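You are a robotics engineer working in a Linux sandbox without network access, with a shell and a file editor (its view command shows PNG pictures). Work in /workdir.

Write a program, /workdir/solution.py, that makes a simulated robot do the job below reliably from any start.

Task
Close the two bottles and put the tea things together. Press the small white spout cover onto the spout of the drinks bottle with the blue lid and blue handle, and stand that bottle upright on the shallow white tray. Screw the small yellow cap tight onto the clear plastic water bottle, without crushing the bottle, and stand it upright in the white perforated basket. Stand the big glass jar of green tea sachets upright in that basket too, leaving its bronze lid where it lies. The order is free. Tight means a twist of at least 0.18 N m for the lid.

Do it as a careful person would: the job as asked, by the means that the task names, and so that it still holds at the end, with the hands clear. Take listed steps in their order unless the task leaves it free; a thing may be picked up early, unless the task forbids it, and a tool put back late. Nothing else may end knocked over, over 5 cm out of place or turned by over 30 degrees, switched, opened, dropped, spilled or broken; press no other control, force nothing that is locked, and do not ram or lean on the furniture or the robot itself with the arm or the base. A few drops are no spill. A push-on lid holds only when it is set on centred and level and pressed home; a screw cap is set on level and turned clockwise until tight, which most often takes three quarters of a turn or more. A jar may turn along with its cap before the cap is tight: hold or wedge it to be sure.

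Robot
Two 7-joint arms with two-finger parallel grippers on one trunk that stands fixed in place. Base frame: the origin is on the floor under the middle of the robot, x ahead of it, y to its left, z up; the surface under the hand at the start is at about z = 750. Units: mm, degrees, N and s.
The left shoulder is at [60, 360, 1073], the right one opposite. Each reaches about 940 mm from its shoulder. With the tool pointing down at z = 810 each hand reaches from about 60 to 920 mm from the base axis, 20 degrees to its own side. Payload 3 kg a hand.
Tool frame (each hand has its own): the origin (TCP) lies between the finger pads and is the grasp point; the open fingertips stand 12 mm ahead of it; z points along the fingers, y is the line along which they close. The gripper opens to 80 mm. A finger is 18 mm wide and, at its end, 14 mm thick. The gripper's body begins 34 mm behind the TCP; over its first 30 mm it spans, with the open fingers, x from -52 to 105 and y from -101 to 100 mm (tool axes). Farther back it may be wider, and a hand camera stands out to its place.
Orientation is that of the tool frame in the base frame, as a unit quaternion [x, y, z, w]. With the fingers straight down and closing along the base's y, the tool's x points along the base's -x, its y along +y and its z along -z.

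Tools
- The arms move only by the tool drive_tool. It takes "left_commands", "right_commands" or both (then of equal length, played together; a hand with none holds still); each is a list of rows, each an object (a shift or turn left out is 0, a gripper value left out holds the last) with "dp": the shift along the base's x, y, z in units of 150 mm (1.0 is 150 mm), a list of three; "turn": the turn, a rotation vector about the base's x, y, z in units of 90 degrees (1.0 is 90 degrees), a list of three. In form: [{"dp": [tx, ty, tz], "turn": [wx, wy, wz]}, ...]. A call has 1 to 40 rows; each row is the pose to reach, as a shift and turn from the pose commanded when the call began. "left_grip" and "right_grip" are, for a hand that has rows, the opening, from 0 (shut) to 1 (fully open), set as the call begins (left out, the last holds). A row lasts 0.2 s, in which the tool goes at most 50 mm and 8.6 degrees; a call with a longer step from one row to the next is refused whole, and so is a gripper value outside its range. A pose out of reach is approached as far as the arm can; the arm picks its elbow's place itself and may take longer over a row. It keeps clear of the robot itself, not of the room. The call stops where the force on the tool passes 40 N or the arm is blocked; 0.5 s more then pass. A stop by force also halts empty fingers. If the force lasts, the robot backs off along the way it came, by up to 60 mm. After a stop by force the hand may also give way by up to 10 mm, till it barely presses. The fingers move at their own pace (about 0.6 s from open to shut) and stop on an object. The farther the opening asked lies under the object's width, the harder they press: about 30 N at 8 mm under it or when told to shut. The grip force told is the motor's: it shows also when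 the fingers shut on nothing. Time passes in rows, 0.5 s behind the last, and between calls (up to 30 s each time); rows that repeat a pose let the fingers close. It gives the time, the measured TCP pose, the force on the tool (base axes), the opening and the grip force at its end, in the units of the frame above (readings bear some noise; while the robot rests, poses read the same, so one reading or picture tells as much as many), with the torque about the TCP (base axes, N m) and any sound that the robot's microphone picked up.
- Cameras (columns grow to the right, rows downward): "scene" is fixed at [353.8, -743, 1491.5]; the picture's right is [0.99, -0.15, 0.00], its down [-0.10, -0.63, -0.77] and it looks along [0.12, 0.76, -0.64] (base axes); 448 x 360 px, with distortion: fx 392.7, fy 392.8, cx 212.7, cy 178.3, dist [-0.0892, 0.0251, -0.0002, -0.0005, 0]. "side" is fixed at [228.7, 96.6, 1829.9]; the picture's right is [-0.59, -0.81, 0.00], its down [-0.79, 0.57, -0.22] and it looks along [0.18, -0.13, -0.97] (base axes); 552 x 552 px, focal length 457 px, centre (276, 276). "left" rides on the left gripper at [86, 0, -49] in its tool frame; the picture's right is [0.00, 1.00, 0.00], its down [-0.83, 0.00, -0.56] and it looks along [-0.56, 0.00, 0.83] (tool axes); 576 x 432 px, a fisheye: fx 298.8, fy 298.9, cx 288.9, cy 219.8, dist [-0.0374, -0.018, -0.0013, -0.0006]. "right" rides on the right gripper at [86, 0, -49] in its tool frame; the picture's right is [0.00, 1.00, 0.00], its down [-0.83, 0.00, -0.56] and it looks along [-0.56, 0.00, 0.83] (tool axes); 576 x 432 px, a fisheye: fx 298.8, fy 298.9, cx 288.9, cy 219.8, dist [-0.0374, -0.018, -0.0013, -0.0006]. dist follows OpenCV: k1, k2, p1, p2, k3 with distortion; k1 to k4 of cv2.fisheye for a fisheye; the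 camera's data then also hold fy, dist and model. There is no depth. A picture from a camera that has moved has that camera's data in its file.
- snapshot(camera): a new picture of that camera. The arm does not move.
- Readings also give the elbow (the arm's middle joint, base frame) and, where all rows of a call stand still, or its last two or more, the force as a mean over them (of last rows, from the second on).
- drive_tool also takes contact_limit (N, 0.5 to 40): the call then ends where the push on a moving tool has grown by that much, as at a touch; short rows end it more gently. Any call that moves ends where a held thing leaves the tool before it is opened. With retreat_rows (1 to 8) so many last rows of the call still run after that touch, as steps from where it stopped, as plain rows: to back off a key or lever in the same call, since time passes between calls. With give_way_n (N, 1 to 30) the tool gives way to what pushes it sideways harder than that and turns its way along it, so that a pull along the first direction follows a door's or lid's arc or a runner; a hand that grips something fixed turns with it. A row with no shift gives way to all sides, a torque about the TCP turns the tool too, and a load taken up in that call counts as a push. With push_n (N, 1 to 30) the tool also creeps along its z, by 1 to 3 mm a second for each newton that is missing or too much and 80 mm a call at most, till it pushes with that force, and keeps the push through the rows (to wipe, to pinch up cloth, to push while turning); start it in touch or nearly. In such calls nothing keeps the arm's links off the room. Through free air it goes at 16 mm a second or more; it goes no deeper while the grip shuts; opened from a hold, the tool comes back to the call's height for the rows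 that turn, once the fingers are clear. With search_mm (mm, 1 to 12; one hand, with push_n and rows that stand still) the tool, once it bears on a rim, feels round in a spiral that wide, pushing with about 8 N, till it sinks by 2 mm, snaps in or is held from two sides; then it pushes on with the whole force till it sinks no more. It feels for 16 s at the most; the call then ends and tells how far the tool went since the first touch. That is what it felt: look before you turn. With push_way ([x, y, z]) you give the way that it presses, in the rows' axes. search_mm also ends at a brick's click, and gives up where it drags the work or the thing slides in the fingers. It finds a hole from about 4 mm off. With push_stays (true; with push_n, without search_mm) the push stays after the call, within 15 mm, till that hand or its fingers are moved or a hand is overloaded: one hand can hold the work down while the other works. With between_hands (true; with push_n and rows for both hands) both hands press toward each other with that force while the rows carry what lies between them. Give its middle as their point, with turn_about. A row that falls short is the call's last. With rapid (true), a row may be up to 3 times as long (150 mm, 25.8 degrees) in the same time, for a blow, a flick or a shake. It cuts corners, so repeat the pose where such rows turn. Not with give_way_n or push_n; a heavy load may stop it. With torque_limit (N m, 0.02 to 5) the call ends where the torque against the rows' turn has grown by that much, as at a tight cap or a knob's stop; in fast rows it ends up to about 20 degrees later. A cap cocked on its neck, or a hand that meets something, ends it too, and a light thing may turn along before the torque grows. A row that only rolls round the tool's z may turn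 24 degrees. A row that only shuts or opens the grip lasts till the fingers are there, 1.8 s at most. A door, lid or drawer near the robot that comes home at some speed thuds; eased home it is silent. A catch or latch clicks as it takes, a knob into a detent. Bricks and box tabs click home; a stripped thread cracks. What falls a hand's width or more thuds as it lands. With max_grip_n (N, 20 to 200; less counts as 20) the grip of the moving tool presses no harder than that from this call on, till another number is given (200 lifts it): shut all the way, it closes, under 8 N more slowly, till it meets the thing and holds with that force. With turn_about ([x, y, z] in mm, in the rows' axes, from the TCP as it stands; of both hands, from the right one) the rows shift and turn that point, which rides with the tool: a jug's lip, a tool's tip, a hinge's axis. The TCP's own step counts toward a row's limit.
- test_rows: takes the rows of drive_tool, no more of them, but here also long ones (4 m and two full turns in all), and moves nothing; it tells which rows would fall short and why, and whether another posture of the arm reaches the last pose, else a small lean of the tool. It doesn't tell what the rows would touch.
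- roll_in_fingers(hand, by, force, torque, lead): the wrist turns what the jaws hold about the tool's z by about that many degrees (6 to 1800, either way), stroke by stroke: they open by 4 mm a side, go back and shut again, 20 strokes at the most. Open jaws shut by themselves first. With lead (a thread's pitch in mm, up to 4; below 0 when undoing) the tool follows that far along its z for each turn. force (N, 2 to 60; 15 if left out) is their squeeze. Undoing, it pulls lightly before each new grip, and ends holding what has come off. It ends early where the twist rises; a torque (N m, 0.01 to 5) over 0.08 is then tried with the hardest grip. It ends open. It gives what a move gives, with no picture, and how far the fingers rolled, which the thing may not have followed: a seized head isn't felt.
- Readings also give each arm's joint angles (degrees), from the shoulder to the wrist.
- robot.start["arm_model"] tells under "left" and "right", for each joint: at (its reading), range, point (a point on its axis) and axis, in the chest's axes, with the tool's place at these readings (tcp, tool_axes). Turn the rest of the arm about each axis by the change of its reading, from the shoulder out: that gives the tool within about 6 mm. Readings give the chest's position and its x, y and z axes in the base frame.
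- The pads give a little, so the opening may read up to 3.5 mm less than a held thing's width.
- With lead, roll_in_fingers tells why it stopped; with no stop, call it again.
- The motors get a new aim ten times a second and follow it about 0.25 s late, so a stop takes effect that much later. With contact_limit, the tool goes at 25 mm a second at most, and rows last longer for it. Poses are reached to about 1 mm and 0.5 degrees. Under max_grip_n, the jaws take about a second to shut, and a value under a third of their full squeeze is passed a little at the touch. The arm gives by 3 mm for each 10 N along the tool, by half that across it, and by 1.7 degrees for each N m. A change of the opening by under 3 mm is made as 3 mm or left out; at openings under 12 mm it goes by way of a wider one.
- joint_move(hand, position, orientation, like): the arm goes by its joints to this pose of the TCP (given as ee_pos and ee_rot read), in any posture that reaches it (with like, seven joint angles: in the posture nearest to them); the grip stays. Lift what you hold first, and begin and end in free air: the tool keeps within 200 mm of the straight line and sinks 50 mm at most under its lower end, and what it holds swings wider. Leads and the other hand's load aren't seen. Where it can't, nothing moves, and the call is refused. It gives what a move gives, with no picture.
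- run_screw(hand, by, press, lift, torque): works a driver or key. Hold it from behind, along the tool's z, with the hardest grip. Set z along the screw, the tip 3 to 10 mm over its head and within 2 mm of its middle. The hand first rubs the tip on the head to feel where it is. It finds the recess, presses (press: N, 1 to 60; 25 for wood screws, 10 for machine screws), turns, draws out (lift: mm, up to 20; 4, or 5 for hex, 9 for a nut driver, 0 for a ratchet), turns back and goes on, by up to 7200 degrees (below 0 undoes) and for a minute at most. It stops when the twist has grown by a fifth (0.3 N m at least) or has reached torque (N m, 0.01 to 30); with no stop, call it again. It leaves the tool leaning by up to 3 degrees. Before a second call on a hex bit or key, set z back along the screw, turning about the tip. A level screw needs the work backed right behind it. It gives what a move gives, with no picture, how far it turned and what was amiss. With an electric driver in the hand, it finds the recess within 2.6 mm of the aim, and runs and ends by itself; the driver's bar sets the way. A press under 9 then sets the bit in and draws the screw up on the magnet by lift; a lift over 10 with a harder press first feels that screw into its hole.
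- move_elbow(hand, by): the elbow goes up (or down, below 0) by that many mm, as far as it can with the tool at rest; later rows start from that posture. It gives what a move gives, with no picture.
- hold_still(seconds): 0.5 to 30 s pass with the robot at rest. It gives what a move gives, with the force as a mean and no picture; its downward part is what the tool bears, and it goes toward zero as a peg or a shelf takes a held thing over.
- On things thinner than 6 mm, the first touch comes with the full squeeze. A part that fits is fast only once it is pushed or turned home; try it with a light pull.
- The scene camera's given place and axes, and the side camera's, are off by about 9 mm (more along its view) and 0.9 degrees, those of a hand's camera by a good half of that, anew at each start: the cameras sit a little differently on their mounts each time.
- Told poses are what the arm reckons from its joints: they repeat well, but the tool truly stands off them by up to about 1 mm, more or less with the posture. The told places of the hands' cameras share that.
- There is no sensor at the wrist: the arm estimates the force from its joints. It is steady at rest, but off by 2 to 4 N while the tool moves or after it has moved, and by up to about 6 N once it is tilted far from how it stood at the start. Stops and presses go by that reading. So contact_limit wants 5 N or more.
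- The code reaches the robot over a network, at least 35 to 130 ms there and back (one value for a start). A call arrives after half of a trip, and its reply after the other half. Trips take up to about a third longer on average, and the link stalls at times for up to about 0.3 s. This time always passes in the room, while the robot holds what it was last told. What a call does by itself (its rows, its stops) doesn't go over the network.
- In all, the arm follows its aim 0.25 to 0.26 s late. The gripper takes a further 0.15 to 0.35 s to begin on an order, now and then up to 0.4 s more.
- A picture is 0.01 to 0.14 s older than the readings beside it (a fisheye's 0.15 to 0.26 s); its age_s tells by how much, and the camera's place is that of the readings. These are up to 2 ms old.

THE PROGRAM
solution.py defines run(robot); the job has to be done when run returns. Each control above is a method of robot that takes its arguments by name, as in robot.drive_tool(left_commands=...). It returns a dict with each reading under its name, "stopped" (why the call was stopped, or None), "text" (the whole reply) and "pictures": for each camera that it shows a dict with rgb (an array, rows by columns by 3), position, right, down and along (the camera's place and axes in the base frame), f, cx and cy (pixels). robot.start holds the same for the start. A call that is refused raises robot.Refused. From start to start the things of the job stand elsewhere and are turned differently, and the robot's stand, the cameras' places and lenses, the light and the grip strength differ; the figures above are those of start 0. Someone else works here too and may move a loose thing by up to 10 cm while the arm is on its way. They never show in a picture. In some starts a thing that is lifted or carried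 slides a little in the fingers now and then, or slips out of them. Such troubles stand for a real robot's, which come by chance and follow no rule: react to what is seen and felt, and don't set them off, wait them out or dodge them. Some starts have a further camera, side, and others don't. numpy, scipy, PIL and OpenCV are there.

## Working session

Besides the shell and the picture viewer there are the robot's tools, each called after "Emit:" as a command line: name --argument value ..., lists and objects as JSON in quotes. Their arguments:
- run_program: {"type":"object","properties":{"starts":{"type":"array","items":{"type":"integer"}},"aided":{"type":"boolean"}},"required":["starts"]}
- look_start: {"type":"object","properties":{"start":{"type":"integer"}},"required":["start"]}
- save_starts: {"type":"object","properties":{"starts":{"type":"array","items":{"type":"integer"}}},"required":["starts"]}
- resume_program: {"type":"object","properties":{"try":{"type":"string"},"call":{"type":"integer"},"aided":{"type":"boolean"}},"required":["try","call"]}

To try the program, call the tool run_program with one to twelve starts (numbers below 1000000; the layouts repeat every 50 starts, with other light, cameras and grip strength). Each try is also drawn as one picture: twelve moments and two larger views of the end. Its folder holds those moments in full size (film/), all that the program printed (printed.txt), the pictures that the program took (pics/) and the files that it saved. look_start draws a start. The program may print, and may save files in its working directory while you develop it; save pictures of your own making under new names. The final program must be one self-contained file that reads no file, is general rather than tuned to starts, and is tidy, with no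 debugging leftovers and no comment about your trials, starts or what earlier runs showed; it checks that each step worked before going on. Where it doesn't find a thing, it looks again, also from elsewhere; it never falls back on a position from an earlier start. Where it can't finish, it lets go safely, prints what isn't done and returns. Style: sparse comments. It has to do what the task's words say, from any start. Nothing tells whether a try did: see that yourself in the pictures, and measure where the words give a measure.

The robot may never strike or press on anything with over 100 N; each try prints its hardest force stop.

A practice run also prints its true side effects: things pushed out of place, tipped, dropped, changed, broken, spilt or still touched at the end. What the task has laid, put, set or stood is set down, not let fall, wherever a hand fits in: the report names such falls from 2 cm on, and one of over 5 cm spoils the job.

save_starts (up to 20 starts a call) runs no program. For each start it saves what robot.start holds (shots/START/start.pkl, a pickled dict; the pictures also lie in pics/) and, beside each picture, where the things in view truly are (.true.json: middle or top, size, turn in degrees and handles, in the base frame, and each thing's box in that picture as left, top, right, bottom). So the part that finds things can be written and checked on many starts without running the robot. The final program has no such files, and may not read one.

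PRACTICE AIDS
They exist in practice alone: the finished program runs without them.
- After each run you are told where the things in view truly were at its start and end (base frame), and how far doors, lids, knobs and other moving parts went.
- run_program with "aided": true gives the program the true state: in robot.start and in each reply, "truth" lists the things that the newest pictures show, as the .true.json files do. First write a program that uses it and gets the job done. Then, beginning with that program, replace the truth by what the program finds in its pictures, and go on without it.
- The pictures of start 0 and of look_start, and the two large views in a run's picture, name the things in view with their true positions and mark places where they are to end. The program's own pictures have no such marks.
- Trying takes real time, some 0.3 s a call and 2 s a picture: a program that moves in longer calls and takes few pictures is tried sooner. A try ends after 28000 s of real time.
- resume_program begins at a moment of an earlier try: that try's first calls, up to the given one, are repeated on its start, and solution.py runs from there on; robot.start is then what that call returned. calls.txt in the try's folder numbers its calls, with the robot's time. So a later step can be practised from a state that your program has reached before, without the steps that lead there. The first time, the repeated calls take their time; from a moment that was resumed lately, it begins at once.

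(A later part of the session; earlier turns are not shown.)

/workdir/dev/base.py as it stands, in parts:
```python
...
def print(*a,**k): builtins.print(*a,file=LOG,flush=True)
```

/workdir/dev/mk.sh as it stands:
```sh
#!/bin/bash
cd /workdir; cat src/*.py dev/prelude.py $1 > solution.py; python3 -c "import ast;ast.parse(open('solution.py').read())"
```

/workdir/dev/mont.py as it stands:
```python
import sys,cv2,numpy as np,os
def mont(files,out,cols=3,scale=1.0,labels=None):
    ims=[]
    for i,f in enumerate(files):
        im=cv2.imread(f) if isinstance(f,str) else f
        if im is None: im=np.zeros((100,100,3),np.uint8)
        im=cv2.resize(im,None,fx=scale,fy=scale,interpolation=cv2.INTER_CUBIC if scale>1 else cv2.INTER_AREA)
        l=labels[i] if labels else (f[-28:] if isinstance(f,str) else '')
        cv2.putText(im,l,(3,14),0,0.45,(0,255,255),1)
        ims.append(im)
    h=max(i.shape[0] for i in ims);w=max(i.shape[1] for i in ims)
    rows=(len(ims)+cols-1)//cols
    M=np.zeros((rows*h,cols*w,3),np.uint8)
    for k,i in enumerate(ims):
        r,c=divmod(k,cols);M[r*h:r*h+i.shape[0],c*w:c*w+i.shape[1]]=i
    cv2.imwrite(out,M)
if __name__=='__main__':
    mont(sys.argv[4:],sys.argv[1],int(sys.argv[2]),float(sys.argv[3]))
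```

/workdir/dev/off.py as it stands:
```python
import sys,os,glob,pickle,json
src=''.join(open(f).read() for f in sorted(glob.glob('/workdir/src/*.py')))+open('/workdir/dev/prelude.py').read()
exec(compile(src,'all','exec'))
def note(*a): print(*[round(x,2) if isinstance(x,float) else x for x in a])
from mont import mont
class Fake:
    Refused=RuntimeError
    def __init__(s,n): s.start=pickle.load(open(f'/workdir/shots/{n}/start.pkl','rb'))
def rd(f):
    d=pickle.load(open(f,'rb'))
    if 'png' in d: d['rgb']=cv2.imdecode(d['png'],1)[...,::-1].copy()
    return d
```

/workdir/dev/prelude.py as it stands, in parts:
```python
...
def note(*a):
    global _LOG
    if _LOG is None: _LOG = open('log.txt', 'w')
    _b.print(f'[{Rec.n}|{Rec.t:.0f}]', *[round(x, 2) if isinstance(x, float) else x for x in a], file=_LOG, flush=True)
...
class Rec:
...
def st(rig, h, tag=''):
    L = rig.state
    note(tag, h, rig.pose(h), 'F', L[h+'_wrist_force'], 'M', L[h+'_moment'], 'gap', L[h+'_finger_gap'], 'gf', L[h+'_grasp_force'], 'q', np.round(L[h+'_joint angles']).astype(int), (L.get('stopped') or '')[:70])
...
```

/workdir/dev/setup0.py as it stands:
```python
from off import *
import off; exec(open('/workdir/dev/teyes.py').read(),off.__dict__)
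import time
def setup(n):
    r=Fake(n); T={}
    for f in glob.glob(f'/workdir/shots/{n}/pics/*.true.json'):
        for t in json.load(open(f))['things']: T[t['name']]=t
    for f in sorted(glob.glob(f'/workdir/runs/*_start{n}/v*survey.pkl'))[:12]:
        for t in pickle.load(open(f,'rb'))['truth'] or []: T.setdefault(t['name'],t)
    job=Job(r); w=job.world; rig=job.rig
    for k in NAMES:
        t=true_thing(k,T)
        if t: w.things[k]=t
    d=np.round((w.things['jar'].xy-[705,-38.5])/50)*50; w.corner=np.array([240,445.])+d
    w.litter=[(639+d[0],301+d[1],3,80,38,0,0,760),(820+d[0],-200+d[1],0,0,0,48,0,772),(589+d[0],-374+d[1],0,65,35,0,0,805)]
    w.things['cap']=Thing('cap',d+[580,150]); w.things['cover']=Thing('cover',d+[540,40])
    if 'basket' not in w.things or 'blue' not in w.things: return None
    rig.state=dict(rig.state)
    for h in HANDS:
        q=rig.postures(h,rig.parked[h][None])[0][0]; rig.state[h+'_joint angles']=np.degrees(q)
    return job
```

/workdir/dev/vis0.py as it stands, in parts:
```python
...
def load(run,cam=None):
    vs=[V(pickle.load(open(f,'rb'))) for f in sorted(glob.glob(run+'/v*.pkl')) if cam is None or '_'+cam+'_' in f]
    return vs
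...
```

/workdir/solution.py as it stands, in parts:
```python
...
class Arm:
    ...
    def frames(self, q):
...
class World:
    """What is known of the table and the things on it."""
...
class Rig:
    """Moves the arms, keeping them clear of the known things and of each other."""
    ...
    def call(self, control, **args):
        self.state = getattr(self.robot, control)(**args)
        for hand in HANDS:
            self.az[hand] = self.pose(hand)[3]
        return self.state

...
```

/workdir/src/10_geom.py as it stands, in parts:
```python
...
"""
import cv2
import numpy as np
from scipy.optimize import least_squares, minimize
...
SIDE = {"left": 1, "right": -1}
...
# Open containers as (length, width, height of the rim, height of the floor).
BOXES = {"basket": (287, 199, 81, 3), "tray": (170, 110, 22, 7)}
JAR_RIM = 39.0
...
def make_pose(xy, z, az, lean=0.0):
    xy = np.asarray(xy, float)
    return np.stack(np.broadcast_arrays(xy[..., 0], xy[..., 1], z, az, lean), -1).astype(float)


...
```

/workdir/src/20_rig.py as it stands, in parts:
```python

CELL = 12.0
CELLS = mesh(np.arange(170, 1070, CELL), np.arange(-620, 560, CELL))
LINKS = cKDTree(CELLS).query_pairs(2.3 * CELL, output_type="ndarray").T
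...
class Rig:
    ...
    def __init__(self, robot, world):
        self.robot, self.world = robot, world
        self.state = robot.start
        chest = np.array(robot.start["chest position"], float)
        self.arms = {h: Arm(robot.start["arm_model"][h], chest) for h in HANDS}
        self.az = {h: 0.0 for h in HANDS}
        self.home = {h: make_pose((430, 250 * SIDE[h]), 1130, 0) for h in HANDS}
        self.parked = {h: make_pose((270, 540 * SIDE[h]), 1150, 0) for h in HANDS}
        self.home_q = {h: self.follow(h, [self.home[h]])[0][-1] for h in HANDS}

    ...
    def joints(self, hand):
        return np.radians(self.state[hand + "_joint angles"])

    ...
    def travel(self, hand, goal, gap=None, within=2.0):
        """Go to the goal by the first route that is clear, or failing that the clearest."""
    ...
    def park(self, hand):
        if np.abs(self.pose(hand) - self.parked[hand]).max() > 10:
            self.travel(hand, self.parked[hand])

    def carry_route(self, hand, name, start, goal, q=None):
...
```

```bash
cd /workdir; for d in $(ls -d runs/* | tail -2); do echo $d; cut -c1-200 $d/log.txt; done
```

```text
runs/014_start0
[28|48] missing [] shift [0. 0.]
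[28|48] STEP screw the cap tight
[28|48] transfer water left [-30.  20.   0.] [-75.  20.   0.] [823.  -7.] [473. 320.]
[36|75]     T water [473.0, 321.0, 875.0] yaw -113.0 tilt 0 [768.0, 982.0]
[36|75] over left [473.1 319.6 975.9 -74.8  19.9] F [-0.3, 0.9, -3.7] M [-0.15, -0.17, 0.07] gap 26.0 gf 30.0 q [-117   37  112  154  -24   40  -58] 
[37|77] set down water True [0.7 0.8 0.3 0.2 0.2] 26.0
[41|87] station [474. 321.] right 100.0 -135
[56|121] hold right [474.7 317.6 881.9 100.3  79.8] F [-1.2, 1.0, 1.1] M [-0.05, 0.06, 0.05] gap 62.0 gf 17.1 q [  32   55   26   85  100   43 -145] 
[59|122]     T cap [474.0, 321.0, 1020.0] yaw -165.0 tilt 0 [1013.0, 1026.0]
[61|123]     T cap [474.0, 322.0, 983.0] yaw -165.0 tilt 0 [976.0, 989.0]
[66|130] seat cap -0.2 [  0.    0.  -14.6]
[68|159] STOP the twist at the wrist rose to the torque asked for
[68|159] rolled 232.0 the twist at the wrist rose to the torque asked for 
[68|159]     T cap [474.0, 322.0, 960.0] yaw -71.0 tilt 0 [954.0, 967.0]
[68|159]     T water [474.0, 321.0, 857.0] yaw -114.0 tilt 0 [750.0, 963.0]
[70|162] twist 0.39 0.25 
[75|170]     T cap [475.0, 320.0, 960.0] yaw -73.0 tilt 0 [954.0, 967.0]
[75|170]     T water [475.0, 320.0, 856.0] yaw -114.0 tilt 0 [750.0, 963.0]
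[78|186] STEP stand the jar in the basket
[78|186] transfer jar right [30.  0. -1.] [30.  0. -1.] [705. -38.] [ 414.1 -107.3]
[86|204]     T jar [414.0, -108.0, 948.0] yaw -90.0 tilt 0 [848.0, 1049.0]
[86|204] over right [ 433.4 -141.  1036.5   29.8    0. ] F [0.5, 1.5, -6.1] M [-0.32, 0.21, -0.06] gap 4.0 gf 30.1 q [-12 -23  41 142  18  57 -13] 
[88|209] set down jar True [-0.2 -0.1  1.8  0.3 -0. ] 4.0
[89|211] MOVED big glass jar [414.0, -109.0, 853.0] -> [416.0, -113.0, 853.0] yaw -90.0 -90.0 tilt 0 L [269.8, 539.2, 1149.9] R [433.5, -141.0, 941.8]
[92|215] STEP stand the water bottle in the basket
[92|215] transfer water left [-30.   0.   0.] [-30.   0.   0.] [475. 320.] [ 441.7 -218. ]
[100|237]     T water [441.0, -217.0, 957.0] yaw -115.0 tilt 0 [850.0, 1064.0]
[100|237] over left [ 441.8 -217.9 1063.   -30.    -0.2] F [0.7, -0.5, -3.5] M [-0.17, -0.05, 0.03] gap 30.8 gf 29.9 q [-86 -37 129  81  29  76  11] 
[102|243] set down water True [ 0.1 -0.4 -0.3 -0.   0.2] 30.8
[106|253] STEP stand the drinks bottle on the tray
[106|253] transfer blue right [30.  0.  0.] [30.  0.  0.] [ 665.5 -177.6] [326. 175.]
[114|272]     T blue [304.0, 171.0, 873.0] yaw -167.0 tilt 0 [791.0, 954.0]
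[114|272] over right [321.8 181.5 977.2  30.3   0.1] F [-0.1, 1.2, -3.2] M [0.0, 0.11, -0.03] gap 10.8 gf 29.4 q [ 20  21  47 113 -19  54  47] 
[116|277] set down blue True [-0.7  0.4 -3.3  0.4 -0.1] 10.8
[120|284] STEP press the spout cover on
[120|284] cover right 30.0 2.41
[130|301]     T cover [319.0, 184.0, 1012.0] yaw -60.0 tilt 0 [996.0, 1027.0]
[132|302]     T cover [319.0, 183.0, 976.0] yaw -61.0 tilt 0 [961.0, 992.0]
[136|309] seat cover 0.1 [ -0.   0. -25.]
[137|311] push12  right [319.9 184.  949.8  30.3   0.5] F [1.4, 1.3, 11.5] M [-0.22, 0.35, 0.0] gap 23.1 gf 30.2 q [ 26  22  40 114 -19  50  47] 
[137|311]     T cover [320.0, 184.0, 940.0] yaw -60.0 tilt 0 [925.0, 956.0]
[138|314] push18  right [319.9 184.1 949.6  30.3   0.7] F [0.9, 0.8, 17.4] M [-0.21, 0.34, 0.0] gap 23.1 gf 29.4 q [ 26  22  40 114 -19  49  47] 
[138|314]     T cover [320.0, 184.0, 940.0] yaw -60.0 tilt 0 [924.0, 956.0]
[139|316] push24  right [320.1 184.5 949.4  30.3   0.8] F [0.6, 0.1, 24.0] M [-0.22, 0.35, 0.0] gap 23.1 gf 30.0 q [ 27  22  40 114 -19  49  47] 
[139|316]     T cover [320.0, 185.0, 940.0] yaw -60.0 tilt 1 [924.0, 956.0]
[140|318] HEARD heard: snap
[140|318] push30 heard: snap right [320.  185.4 948.3  30.3   0.6] F [-0.7, -2.7, 28.9] M [-0.34, 0.31, 0.06] gap 23.1 gf 29.8 q [ 27  22  40 114 -19  50  47] 
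[140|318]     T cover [320.0, 185.0, 939.0] yaw -60.0 tilt 0 [923.0, 954.0]
runs/014_start17
[28|51] missing [] shift [150.  50.]
[28|51] STEP screw the cap tight
[28|51] transfer water left [30. 50.  0.] [-60.  50.   0.] [966. 300.] [623. 320.]
[36|74]     T water [623.0, 318.0, 876.0] yaw -149.0 tilt 1 [769.0, 983.0]
[36|74] over left [623.1 319.7 976.1 -60.   50. ] F [-1.8, -1.7, 0.2] M [0.52, 0.07, 0.31] gap 26.2 gf 35.2 q [-89  75  83 134 -56  29 -35] 
[37|76] set down water True [-0.1 -0.2  0.3  0.  -0. ] 26.2
[41|87] station [623. 318.] right 100.0 -135
[57|120] hold right [623.6 315.2 882.3  99.7  79.9] F [-0.5, -1.2, 0.4] M [-0.03, -0.31, 0.21] gap 61.5 gf 19.2 q [  44   74   -6   46  103   59 -119] 
[60|122]     T cap [623.0, 318.0, 1019.0] yaw -120.0 tilt 1 [1012.0, 1026.0]
[62|123]     T cap [623.0, 318.0, 984.0] yaw -120.0 tilt 0 [977.0, 990.0]
[65|127] seat cap 0.1 [ -0.   -0.  -14.3]
[67|166] STOP the twist at the wrist rose to the torque asked for
[67|166] rolled 259.0 the twist at the wrist rose to the torque asked for 
[67|166]     T cap [623.0, 317.0, 960.0] yaw -30.0 tilt 0 [954.0, 967.0]
[67|166]     T water [623.0, 317.0, 857.0] yaw -153.0 tilt 0 [750.0, 963.0]
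[69|169] twist 0.23 0.36 
[70|171] twist 0.35 0.61 
[75|179]     T cap [623.0, 319.0, 960.0] yaw -34.0 tilt 0 [954.0, 967.0]
[75|179]     T water [623.0, 319.0, 856.0] yaw -155.0 tilt 0 [750.0, 963.0]
[77|190] STEP stand the jar in the basket
[77|190] transfer jar right [30. 30.  1.] [30. 30.  1.] [855.  11.] [ 610. -105.]
[85|207]     T jar [613.0, -104.0, 945.0] yaw -87.0 tilt 1 [844.0, 1047.0]
[85|207] over right [ 590.3  -70.  1033.9   29.8   29.8] F [0.2, 0.7, -7.8] M [0.13, -0.05, 0.11] gap 5.2 gf 35.2 q [-11   3  39 133  -4  15   2] 
[87|212] set down jar True [-0.5 -0.1  2.4 -0.2  0.1] 5.2
[91|219] STEP stand the water bottle in the basket
[91|219] transfer water left [-30.  10.   0.] [-30.  10.   0.] [623. 319.] [ 610. -219.]
[100|239]     T water [609.0, -220.0, 958.0] yaw -154.0 tilt 1 [851.0, 1065.0]
[100|239] over left [ 609.5 -218.8 1063.6  -29.9   10.2] F [1.1, 0.7, -2.6] M [-0.07, 0.36, 0.08] gap 30.5 gf 34.4 q [-108  -56  129   52   39   77    4] 
[102|244] set down water True [ 0.1 -0.1 -0.6  0.1 -0.1] 30.5
[103|246] MOVED lid [611.0, -220.0, 963.0] -> [606.0, -222.0, 963.0] yaw -34.0 -34.0 tilt 0 L [610.1, -219.2, 965.4] R [269.9, -540.2, 1150.1]
[106|255] STEP stand the drinks bottle on the tray
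[106|255] transfer blue right [30. 10.  0.] [30. 10.  0.] [ 782.4 -216.5] [488. 304.]
[114|275]     T blue [506.0, 310.0, 873.0] yaw 21.0 tilt 0 [791.0, 955.0]
[114|275] over right [492.  297.5 977.2  30.1  10.1] F [-0.8, -1.4, -4.4] M [0.07, -0.2, -0.02] gap 11.0 gf 35.0 q [ 38  49  31  66 -31  63  41] 
[116|279] set down blue True [ 0.5 -0.5 -3.2 -0.3 -0.1] 11.0
[120|288] STEP press the spout cover on
[120|288] cover left -30.0 0.25
[130|304]     T cover [492.0, 296.0, 1014.0] yaw -44.0 tilt 0 [998.0, 1029.0]
[132|306]     T cover [492.0, 295.0, 977.0] yaw -45.0 tilt 1 [962.0, 993.0]
[134|310] seat cover 0.0 [  0.   -0.  -24.2]
[135|313] push12  left [492.2 295.4 948.9 -29.7  -0. ] F [0.0, 0.5, 11.1] M [-0.07, 0.06, 0.33] gap 23.0 gf 35.0 q [-25  -9  34 148   8  40 -27] 
[135|313]     T cover [492.0, 295.0, 940.0] yaw -44.0 tilt 0 [925.0, 956.0]
[136|315] push18  left [492.5 295.3 948.7 -29.7   0.1] F [-1.3, 0.3, 18.0] M [-0.13, 0.01, 0.35] gap 23.0 gf 34.1 q [-25  -9  34 148   8  40 -27] 
[136|315]     T cover [493.0, 295.0, 940.0] yaw -44.0 tilt 0 [924.0, 956.0]
[137|317] HEARD heard: snap
[137|317] push24 heard: snap left [493.  294.6 947.6 -29.8   0.1] F [-7.0, 0.4, 31.1] M [-0.37, 0.11, 0.3] gap 23.0 gf 34.6 q [-25  -9  34 148   8  40 -27] 
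[137|317]     T cover [493.0, 294.0, 939.0] yaw -44.0 tilt 0 [923.0, 954.0]
```

```bash
cd /workdir/dev; cat > t3.py <<'E'
from off import *
for f in sorted(glob.glob(sys.argv[1]+'/v*.pkl')):
    d=pickle.load(open(f,'rb')); s=d['state']
    print(f.split('/')[-1][:24].ljust(24),np.int32(s['left_ee_pos']),np.int32(s['left_joint angles']),np.int32(s['right_ee_pos']),np.int32(s['right_joint angles']))
E
python3 t3.py ../runs/014_start0; python3 -c "
import pickle;d=pickle.load(open('/workdir/shots/0/start.pkl','rb'));print(d['arm_model']['left']['range'])"
```

```text
v002_left_first.pkl      [ 399  260 1150] [  8 -24   4 129   5  94  11] [ 563 -263 1129] [  5  -8   4 119   0  69  10]
v004_right_first.pkl     [ 400  260 1150] [  8 -23   4 129   5  94  11] [ 399 -259 1149] [  7 -24   5 129   6  94  11]
v008_left_survey.pkl     [ 560  180 1130] [ 12  -5   7 115   0  69  19] [ 269 -540 1149] [ -8 -58 -22 150 -18  86 -19]
v010_left_survey.pkl     [ 559   40 1100] [ 19   6  14 105  -2  67  84] [ 269 -540 1149] [ -8 -58 -22 150 -18  86 -19]
v012_left_survey.pkl     [ 620  159 1100] [  7   7  13 105  -1  67 -39] [ 270 -540 1149] [ -8 -57 -22 150 -18  86 -19]
v014_left_survey.pkl     [ 559  119 1099] [   9   -3   18  119   -9   58 -117] [ 270 -540 1149] [ -8 -57 -22 150 -18  86 -19]
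v016_left_survey.pkl     [ 430  200 1080] [  6 -26  15 143   8  62 -73] [ 270 -540 1149] [ -8 -57 -22 150 -18  86 -19]
v019_right_survey.pkl    [ 269  539 1149] [-34 -53  -4 151  -3  82 -36] [ 560 -180 1129] [ 11  -5   7 115   0  69  19]
v021_right_survey.pkl    [ 269  539 1149] [-34 -53  -4 151  -3  82 -36] [ 559  -40 1100] [ 18   7  14 105  -2  67  84]
v023_right_survey.pkl    [ 269  539 1149] [-34 -53  -4 151  -3  82 -36] [ 620 -160 1100] [  6   7  13 105  -1  67 -39]
v025_right_survey.pkl    [ 269  539 1149] [-34 -53  -4 151  -3  82 -36] [ 559 -119 1100] [   9   -3   18  119   -8   58 -117]
v027_right_survey.pkl    [ 269  539 1149] [-34 -53  -4 151  -3  82 -36] [ 430 -200 1080] [  5 -26  16 143   8  62 -73]
v030_left_look_water.pkl [ 823   -6 1017] [  9  56  32  50 -28  58   4] [ 270 -539 1149] [-34 -53  -3 151  -3  82 -37]
v032_left_look_water.pkl [823  -6 990] [  9  57  31  53 -29  54   5] [ 270 -539 1149] [-34 -53  -4 151  -3  82 -37]
v036_left_over_water.pkl [473 319 975] [-116   37  112  153  -23   39  -57] [ 270 -539 1149] [-34 -53  -4 151  -3  82 -37]
v040_left_look_water.pkl [ 472  320 1017] [-119   42  118  151  -24   47  -55] [ 270 -539 1149] [-34 -53  -4 151  -3  82 -37]
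v043_left_look_cap.pkl   [580 150 824] [-117  -33  140  122   35   36  -62] [ 270 -540 1149] [-34 -53  -4 151  -3  82 -37]
v045_left_look_cap.pkl   [579 149 797] [-119  -36  143  121   39   33  -64] [ 270 -540 1149] [-34 -53  -4 151  -3  82 -37]
v050_left_look_water.pkl [ 474  320 1079] [-118   37  130  140  -29   68 -105] [ 270 -540 1149] [-34 -53  -4 151  -3  82 -37]
v053_left_look_water.pkl [ 474  320 1079] [-118   37  130  140  -29   68 -104] [485 253 946] [  23   40   27   99  100   46 -142]
v057_right_hold.pkl      [ 474  320 1079] [-118   37  130  140  -29   68 -104] [474 317 881] [  31   54   26   84  100   42 -144]
v059_left_look_water.pkl [ 474  320 1027] [-117   33  125  144  -31   60 -105] [474 317 881] [  31   54   26   84  100   43 -144]
v061_left_look_water.pkl [473 321 990] [-116   30  121  147  -32   53 -105] [474 317 881] [  31   54   26   84  100   43 -144]
v075_left_look_water.pkl [ 474  321 1028] [-100   53  114  142  -50   74 -132] [486 254 947] [  23   40   27   98   99   46 -142]
v080_right_look_jar.pkl  [ 269  539 1149] [-147   81  140  146  -41  107   10] [724 -72 996] [  0  40  34  77 -22  69   5]
v082_right_look_jar.pkl  [ 269  539 1149] [-147   81  140  146  -41  107   10] [724 -71 970] [  0  41  33  78 -23  66   5]
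v086_right_over_jar.pkl  [ 269  539 1149] [-147   81  140  146  -41  107   10] [ 433 -141 1036] [-11 -23  40 142  17  56 -13]
v091_right_look_jar.pkl  [ 269  539 1149] [-147   81  140  146  -41  107   10] [ 433 -140 1001] [-11 -18  41 145  16  50 -11]
v094_left_look_water.pkl [ 475  320 1023] [-116   33  124  144  -32   60    0] [ 270 -540 1150] [-34 -53  -4 151  -3  81 -36]
v096_left_look_water.pkl [474 319 997] [-114   31  121  146  -32   55    0] [ 270 -540 1150] [-34 -53  -4 151  -3  81 -36]
v100_left_over_water.pkl [ 441 -217 1063] [-86 -36 128  81  28  75  11] [ 270 -540 1150] [-34 -53  -4 151  -3  81 -36]
v105_left_look_water.pkl [ 441 -217 1025] [-85 -38 128  84  30  71   9] [ 270 -540 1150] [-34 -53  -4 151  -3  81 -36]
v108_right_look_blue.pkl [ 269  539 1150] [-139   88  140  145  -44  114   16] [ 661 -171  995] [-15  22  36 104 -15  58  -2]
v110_right_look_blue.pkl [ 269  539 1150] [-139   88  140  145  -44  114   16] [ 661 -171  970] [-14  24  35 106 -16  54  -1]
v114_right_over_blue.pkl [ 269  540 1150] [-139   88  140  145  -44  114   16] [321 181 977] [ 20  21  47 113 -19  53  46]
v119_right_look_blue.pkl [ 269  540 1150] [-139   88  140  145  -44  114   16] [321 181 999] [ 20  19  47 111 -17  56  45]
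v122_right_look_cover.pk [ 269  539 1150] [-139   88  140  145  -44  114   16] [540  39 835] [ 16  35  24 109 -21  39  53]
v124_right_look_cover.pk [ 269  539 1150] [-139   88  140  145  -44  114   16] [539  39 809] [ 18  37  22 109 -22  37  54]
v130_right_look_blue.pkl [ 269  540 1150] [-139   88  140  145  -44  114   16] [ 319  183 1021] [ 23  16  43 110 -13  58  43]
v132_right_look_blue.pkl [ 269  539 1150] [-139   88  140  145  -44  114   16] [319 182 986] [ 24  19  42 112 -15  54  45]
v144_right_look_blue.pkl [ 269  540 1150] [-139   88  140  145  -44  114   16] [ 320  185 1008] [ 25  17  42 110 -14  56  43]
[[-164.0, 164.0], [-99.0, 99.0], [-164.0, 164.0], [6.0, 174.0], [-164.0, 164.0], [-33.0, 179.0], [-209.0, 119.0]]
```

View /workdir/runs/014_start17/film.png

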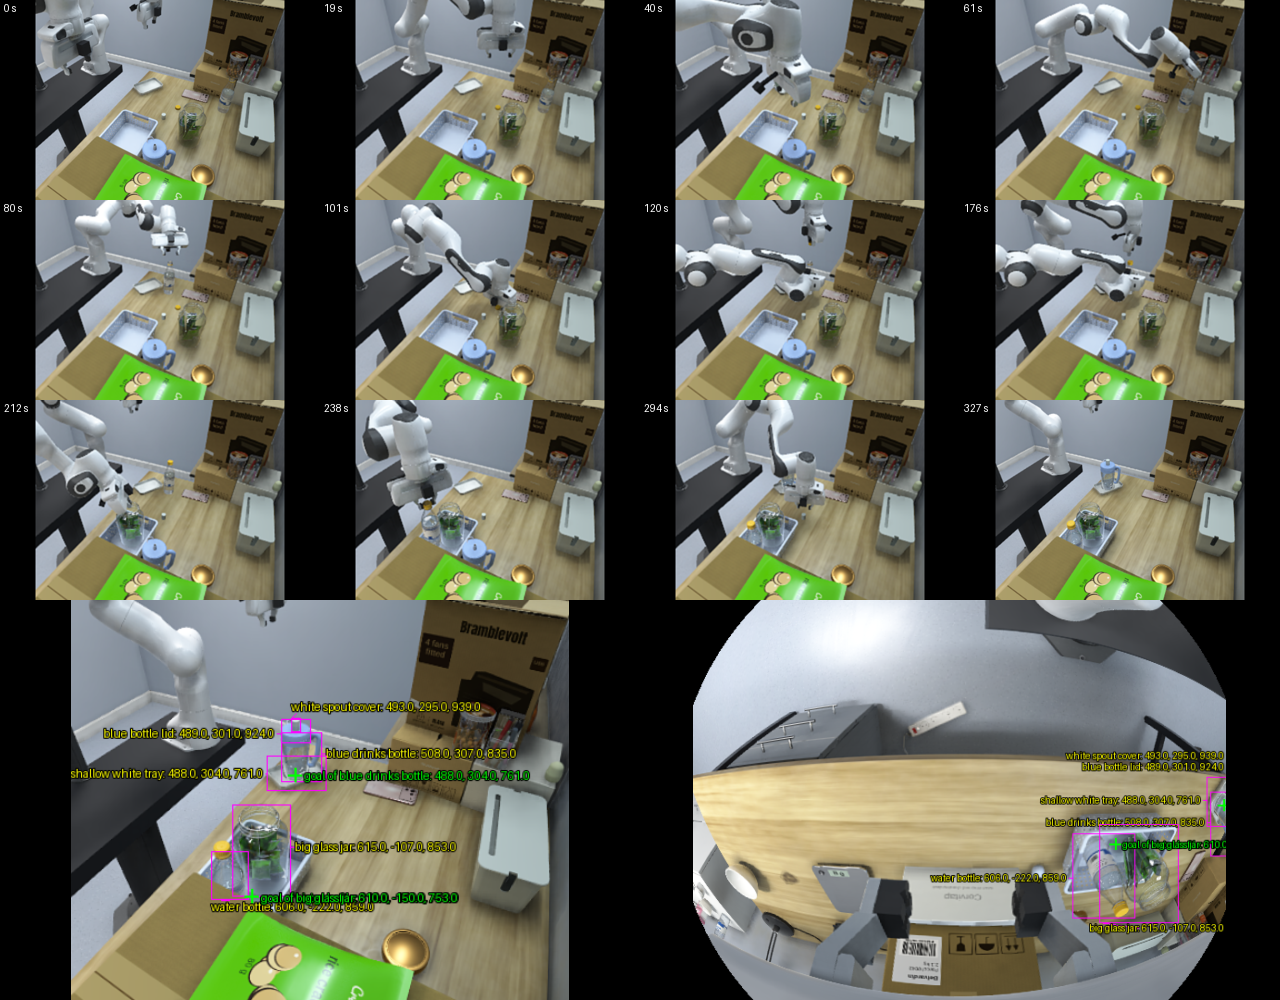

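```bash
cd /workdir/dev; cat > t4.py <<'E'
from setup0 import *
job=setup(0); rig=job.rig; arm=rig.arms['left']
for qa in([-147,81,140,146,-41,107,10],[-116,33,124,144,-32,60,0]):
  for qb in([-38,-53,0,151,0,82,-38],[-8,-58,-22,150,-18,86,-19]):
    Q=np.radians(np.linspace(qa,qb,9)); r,s=arm.frames(Q); print(qb,(r[:,6]@arm.tcp+s[:,6]).round().astype(int).tolist())
E
python3 t4.py; cd ..; sed -n 76,80p runs/014_start0/calls.txt; cat > dev/e12.py <<'E'
def run(robot):
    robot=Rec(robot); w=World(); rig=Rig(robot,w); h='left'; st(rig,h,'a')
    for tag,f in(('elbow',lambda:rig.call('move_elbow',hand=h,by=400)),('joint',lambda:rig.call('joint_move',hand=h,position=[270,540,1150],orientation=[0,1,0,0],like=[-38,-53,0,151,0,82,-38]))):
        try: r=f(); st(rig,h,tag); note(r['text'][-300:],r['left_elbow'])
        except robot.Refused as e: note('refused',e)
E
cp solution.py /tmp/sol_aided.py; cat src/10* src/20* dev/prelude.py dev/e12.py > solution.py
```

```text
[-38, -53, 0, 151, 0, 82, -38] [[275, 538, 1149], [312, 480, 1048], [297, 445, 965], [262, 447, 917], [237, 477, 908], [234, 514, 936], [250, 540, 992], [270, 544, 1068], [278, 530, 1150]]
[-8, -58, -22, 150, -18, 86, -19] [[275, 538, 1149], [317, 477, 1034], [296, 447, 944], [258, 463, 902], [239, 506, 914], [246, 543, 968], [261, 555, 1040], [271, 548, 1108], [274, 536, 1151]]
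[-38, -53, 0, 151, 0, 82, -38] [[481, 322, 1025], [445, 357, 940], [405, 408, 897], [371, 464, 897], [348, 510, 931], [331, 539, 985], [317, 549, 1046], [299, 544, 1103], [278, 530, 1150]]
[-8, -58, -22, 150, -18, 86, -19] [[481, 322, 1025], [444, 356, 932], [406, 412, 894], [379, 472, 910], [363, 517, 964], [348, 539, 1034], [325, 544, 1098], [297, 541, 1140], [274, 536, 1151]]
76 176.1 s drive_tool
77 179.7 s drive_tool
78 186.4 s drive_tool
79 193.3 s drive_tool
80 193.5 s snapshot
```

Emit:
resume_program --try "014_start0" --call 78

```text
start 0: the program ran to its end; ended at 194 s after 2 calls; force stops 0; side effects: none; picture: runs/015_start0/film.png
truly, at the start (base frame, mm): blue bottle lid middle [664.0, -179.0, 920.0], turned -168.0 degrees; water bottle middle [823.0, -7.0, 856.0], turned -68.0 degrees; blue drinks bottle middle [645.0, -182.0, 831.0], turned -168.0 degrees; shallow white tray middle [326.0, 175.0, 761.0], turned 6.0 degrees; white basket top [425.0, -151.0, 753.0], turned -76.0 degrees; big glass jar middle [705.0, -38.0, 850.0], turned -90.0 degrees; green bag of rice crackers middle [746.0, -520.0, 1145.0], turned -88.0 degrees; controller thumb stick middle [638.0, -380.0, 802.0], turned to 0.0 degrees (shut 0.0, open 22.0); controller grip button middle [579.0, -368.0, 770.0], slid to -0.0 (shut 0.0, open 3.0); game controller middle [589.0, -374.0, 773.0], turned -88.0 degrees; biscuit tub lid middle [817.0, 389.0, 1025.0], turned -90.0 degrees; white plastic basket middle [425.0, -151.0, 790.0], turned -76.0 degrees; tea sachet middle [673.0, -43.0, 822.0], turned -79.0 degrees; tea sachet middle [716.0, -67.0, 818.0], turned 31.0 degrees; big parcel middle [749.0, -595.0, 1015.0], turned -93.0 degrees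; tea sachet middle [701.0, -44.0, 821.0], turned 79.0 degrees
truly, at the end (base frame, mm): blue bottle lid middle [664.0, -179.0, 920.0], turned -168.0 degrees; water bottle middle [475.0, 320.0, 856.0], turned -114.0 degrees; blue drinks bottle middle [645.0, -182.0, 831.0], turned -168.0 degrees; shallow white tray middle [326.0, 175.0, 761.0], turned 6.0 degrees; white basket top [425.0, -151.0, 753.0], turned -76.0 degrees; big glass jar middle [705.0, -38.0, 850.0], turned -90.0 degrees; lid middle [475.0, 320.0, 960.0], turned -73.0 degrees
truly, parts that move: controller thumb stick turns from 0 (shut) to 22 (open) degrees: 0 at the start, 0 to 0 on the way, 0 at the end; controller grip button slides from 0 (shut) to 3 (open) mm: -0 at the start, -0 to -0 on the way, -0 at the end
```

```bash
cd /workdir; cut -c1-300 runs/015_start0/log.txt
```

```text
[0|186] a left [ 269.9  539.  1149.7    0.1    0.1] F [-0.1, 0.2, 0.4] M [-0.25, 0.03, 0.03] gap 54.6 gf 0.2 q [-148   82  141  146  -41  108   11] 
[1|188] elbow left [ 270.2  539.3 1150.1    0.1    0.1] F [-0.1, 0.2, 1.1] M [-0.22, -0.01, -0.15] gap 54.6 gf 0.1 q [-163   71  144  148  -34   97   -1] 
[1|188] .3, 1.4]
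right_moment: [0.05, -0.01, 0.08]
right_finger_gap: 79.9
right_grasp_force: 0.1
right_joint angles: [-35.9, -53.2, -3.2, 151.1, -2.9, 82.2, -37.6]
right_elbow: [-107.9, -244.0, 1328.1]
chest position: [0.1, -0.3, 1072.9]
chest axes: [[1.0, 0.0, 0.0], [0.0, 1.0, 0.0002], [0.0, -0.0002, 1.0]] [-190.1, 488.1, 1240.0]
[2|194] joint left [ 269.7  539.9 1149.8   -0.1   -0.2] F [0.2, 0.2, -0.4] M [-0.4, -0.12, -0.13] gap 54.6 gf 0.1 q [-37 -53  -2 151  -2  82 -38] 
[2|194] .3, 2.0]
right_moment: [-0.02, 0.22, 0.06]
right_finger_gap: 79.9
right_grasp_force: 0.1
right_joint angles: [-35.9, -53.2, -3.3, 151.1, -2.9, 82.2, -37.6]
right_elbow: [-107.9, -244.0, 1328.1]
chest position: [0.2, -0.1, 1072.9]
chest axes: [[1.0, 0.0, -0.0001], [0.0, 1.0, 0.0], [0.0001, 0.0, 1.0]] [-103.9, 239.1, 1328.0]
```

```bash
cd /workdir; python3 - <<'E'
s=open('src/20_rig.py').read()
s=s.replace("make_pose((270, 540 * SIDE[h]), 1150, 0)","make_pose((240, 560 * SIDE[h]), 1150, 0)")
s=s.replace("""        if np.abs(self.pose(hand) - self.parked[hand]).max() > 10:
            self.travel(hand, self.parked[hand])
""","""        \"\"\"Take the hand out of the way, and bring its elbow back if that has drifted.\"\"\"
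        pose = self.parked[hand]
        if np.abs(self.pose(hand) - pose).max() > 10:
            self.travel(hand, pose)
        if np.abs(np.degrees(self.joints(hand)) - PARKED_JOINTS).max() > 35:
            with suppress(self.robot.Refused):
                self.call("joint_move", hand=hand, position=pose[:3].tolist(), orientation=[0, 1, 0, 0],
                          like=PARKED_JOINTS)
""")
s=s.replace("CELL = 12.0\n","PARKED_JOINTS = [-45, -55, 0, 152, 0, 82, -45]\nCELL = 12.0\n")
open('src/20_rig.py','w').write(s)
s=open('src/10_geom.py').read()
s=s.replace('import cv2\n','from contextlib import suppress\n\nimport cv2\n').replace("(170, 110, 22, 7)","(170, 110, 22, 4)")
open('src/10_geom.py','w').write(s)
E
dev/mk.sh dev/teyes.py; cat > dev/lg.sh <<'E'
#!/bin/bash
# usage: lg.sh RUN [pattern]
for d in /workdir/runs/$1_start*; do echo "== $(basename $d)"; grep -E "${2:-MOVED|STOP|SETBACK|LOST|missing|skipped|searched|rolled|set down|HEARD}" $d/log.txt | grep -v "STOP the twist" | cut -c1-${3:-190}; done
E
chmod +x dev/lg.sh
```

```text
(no output)
```

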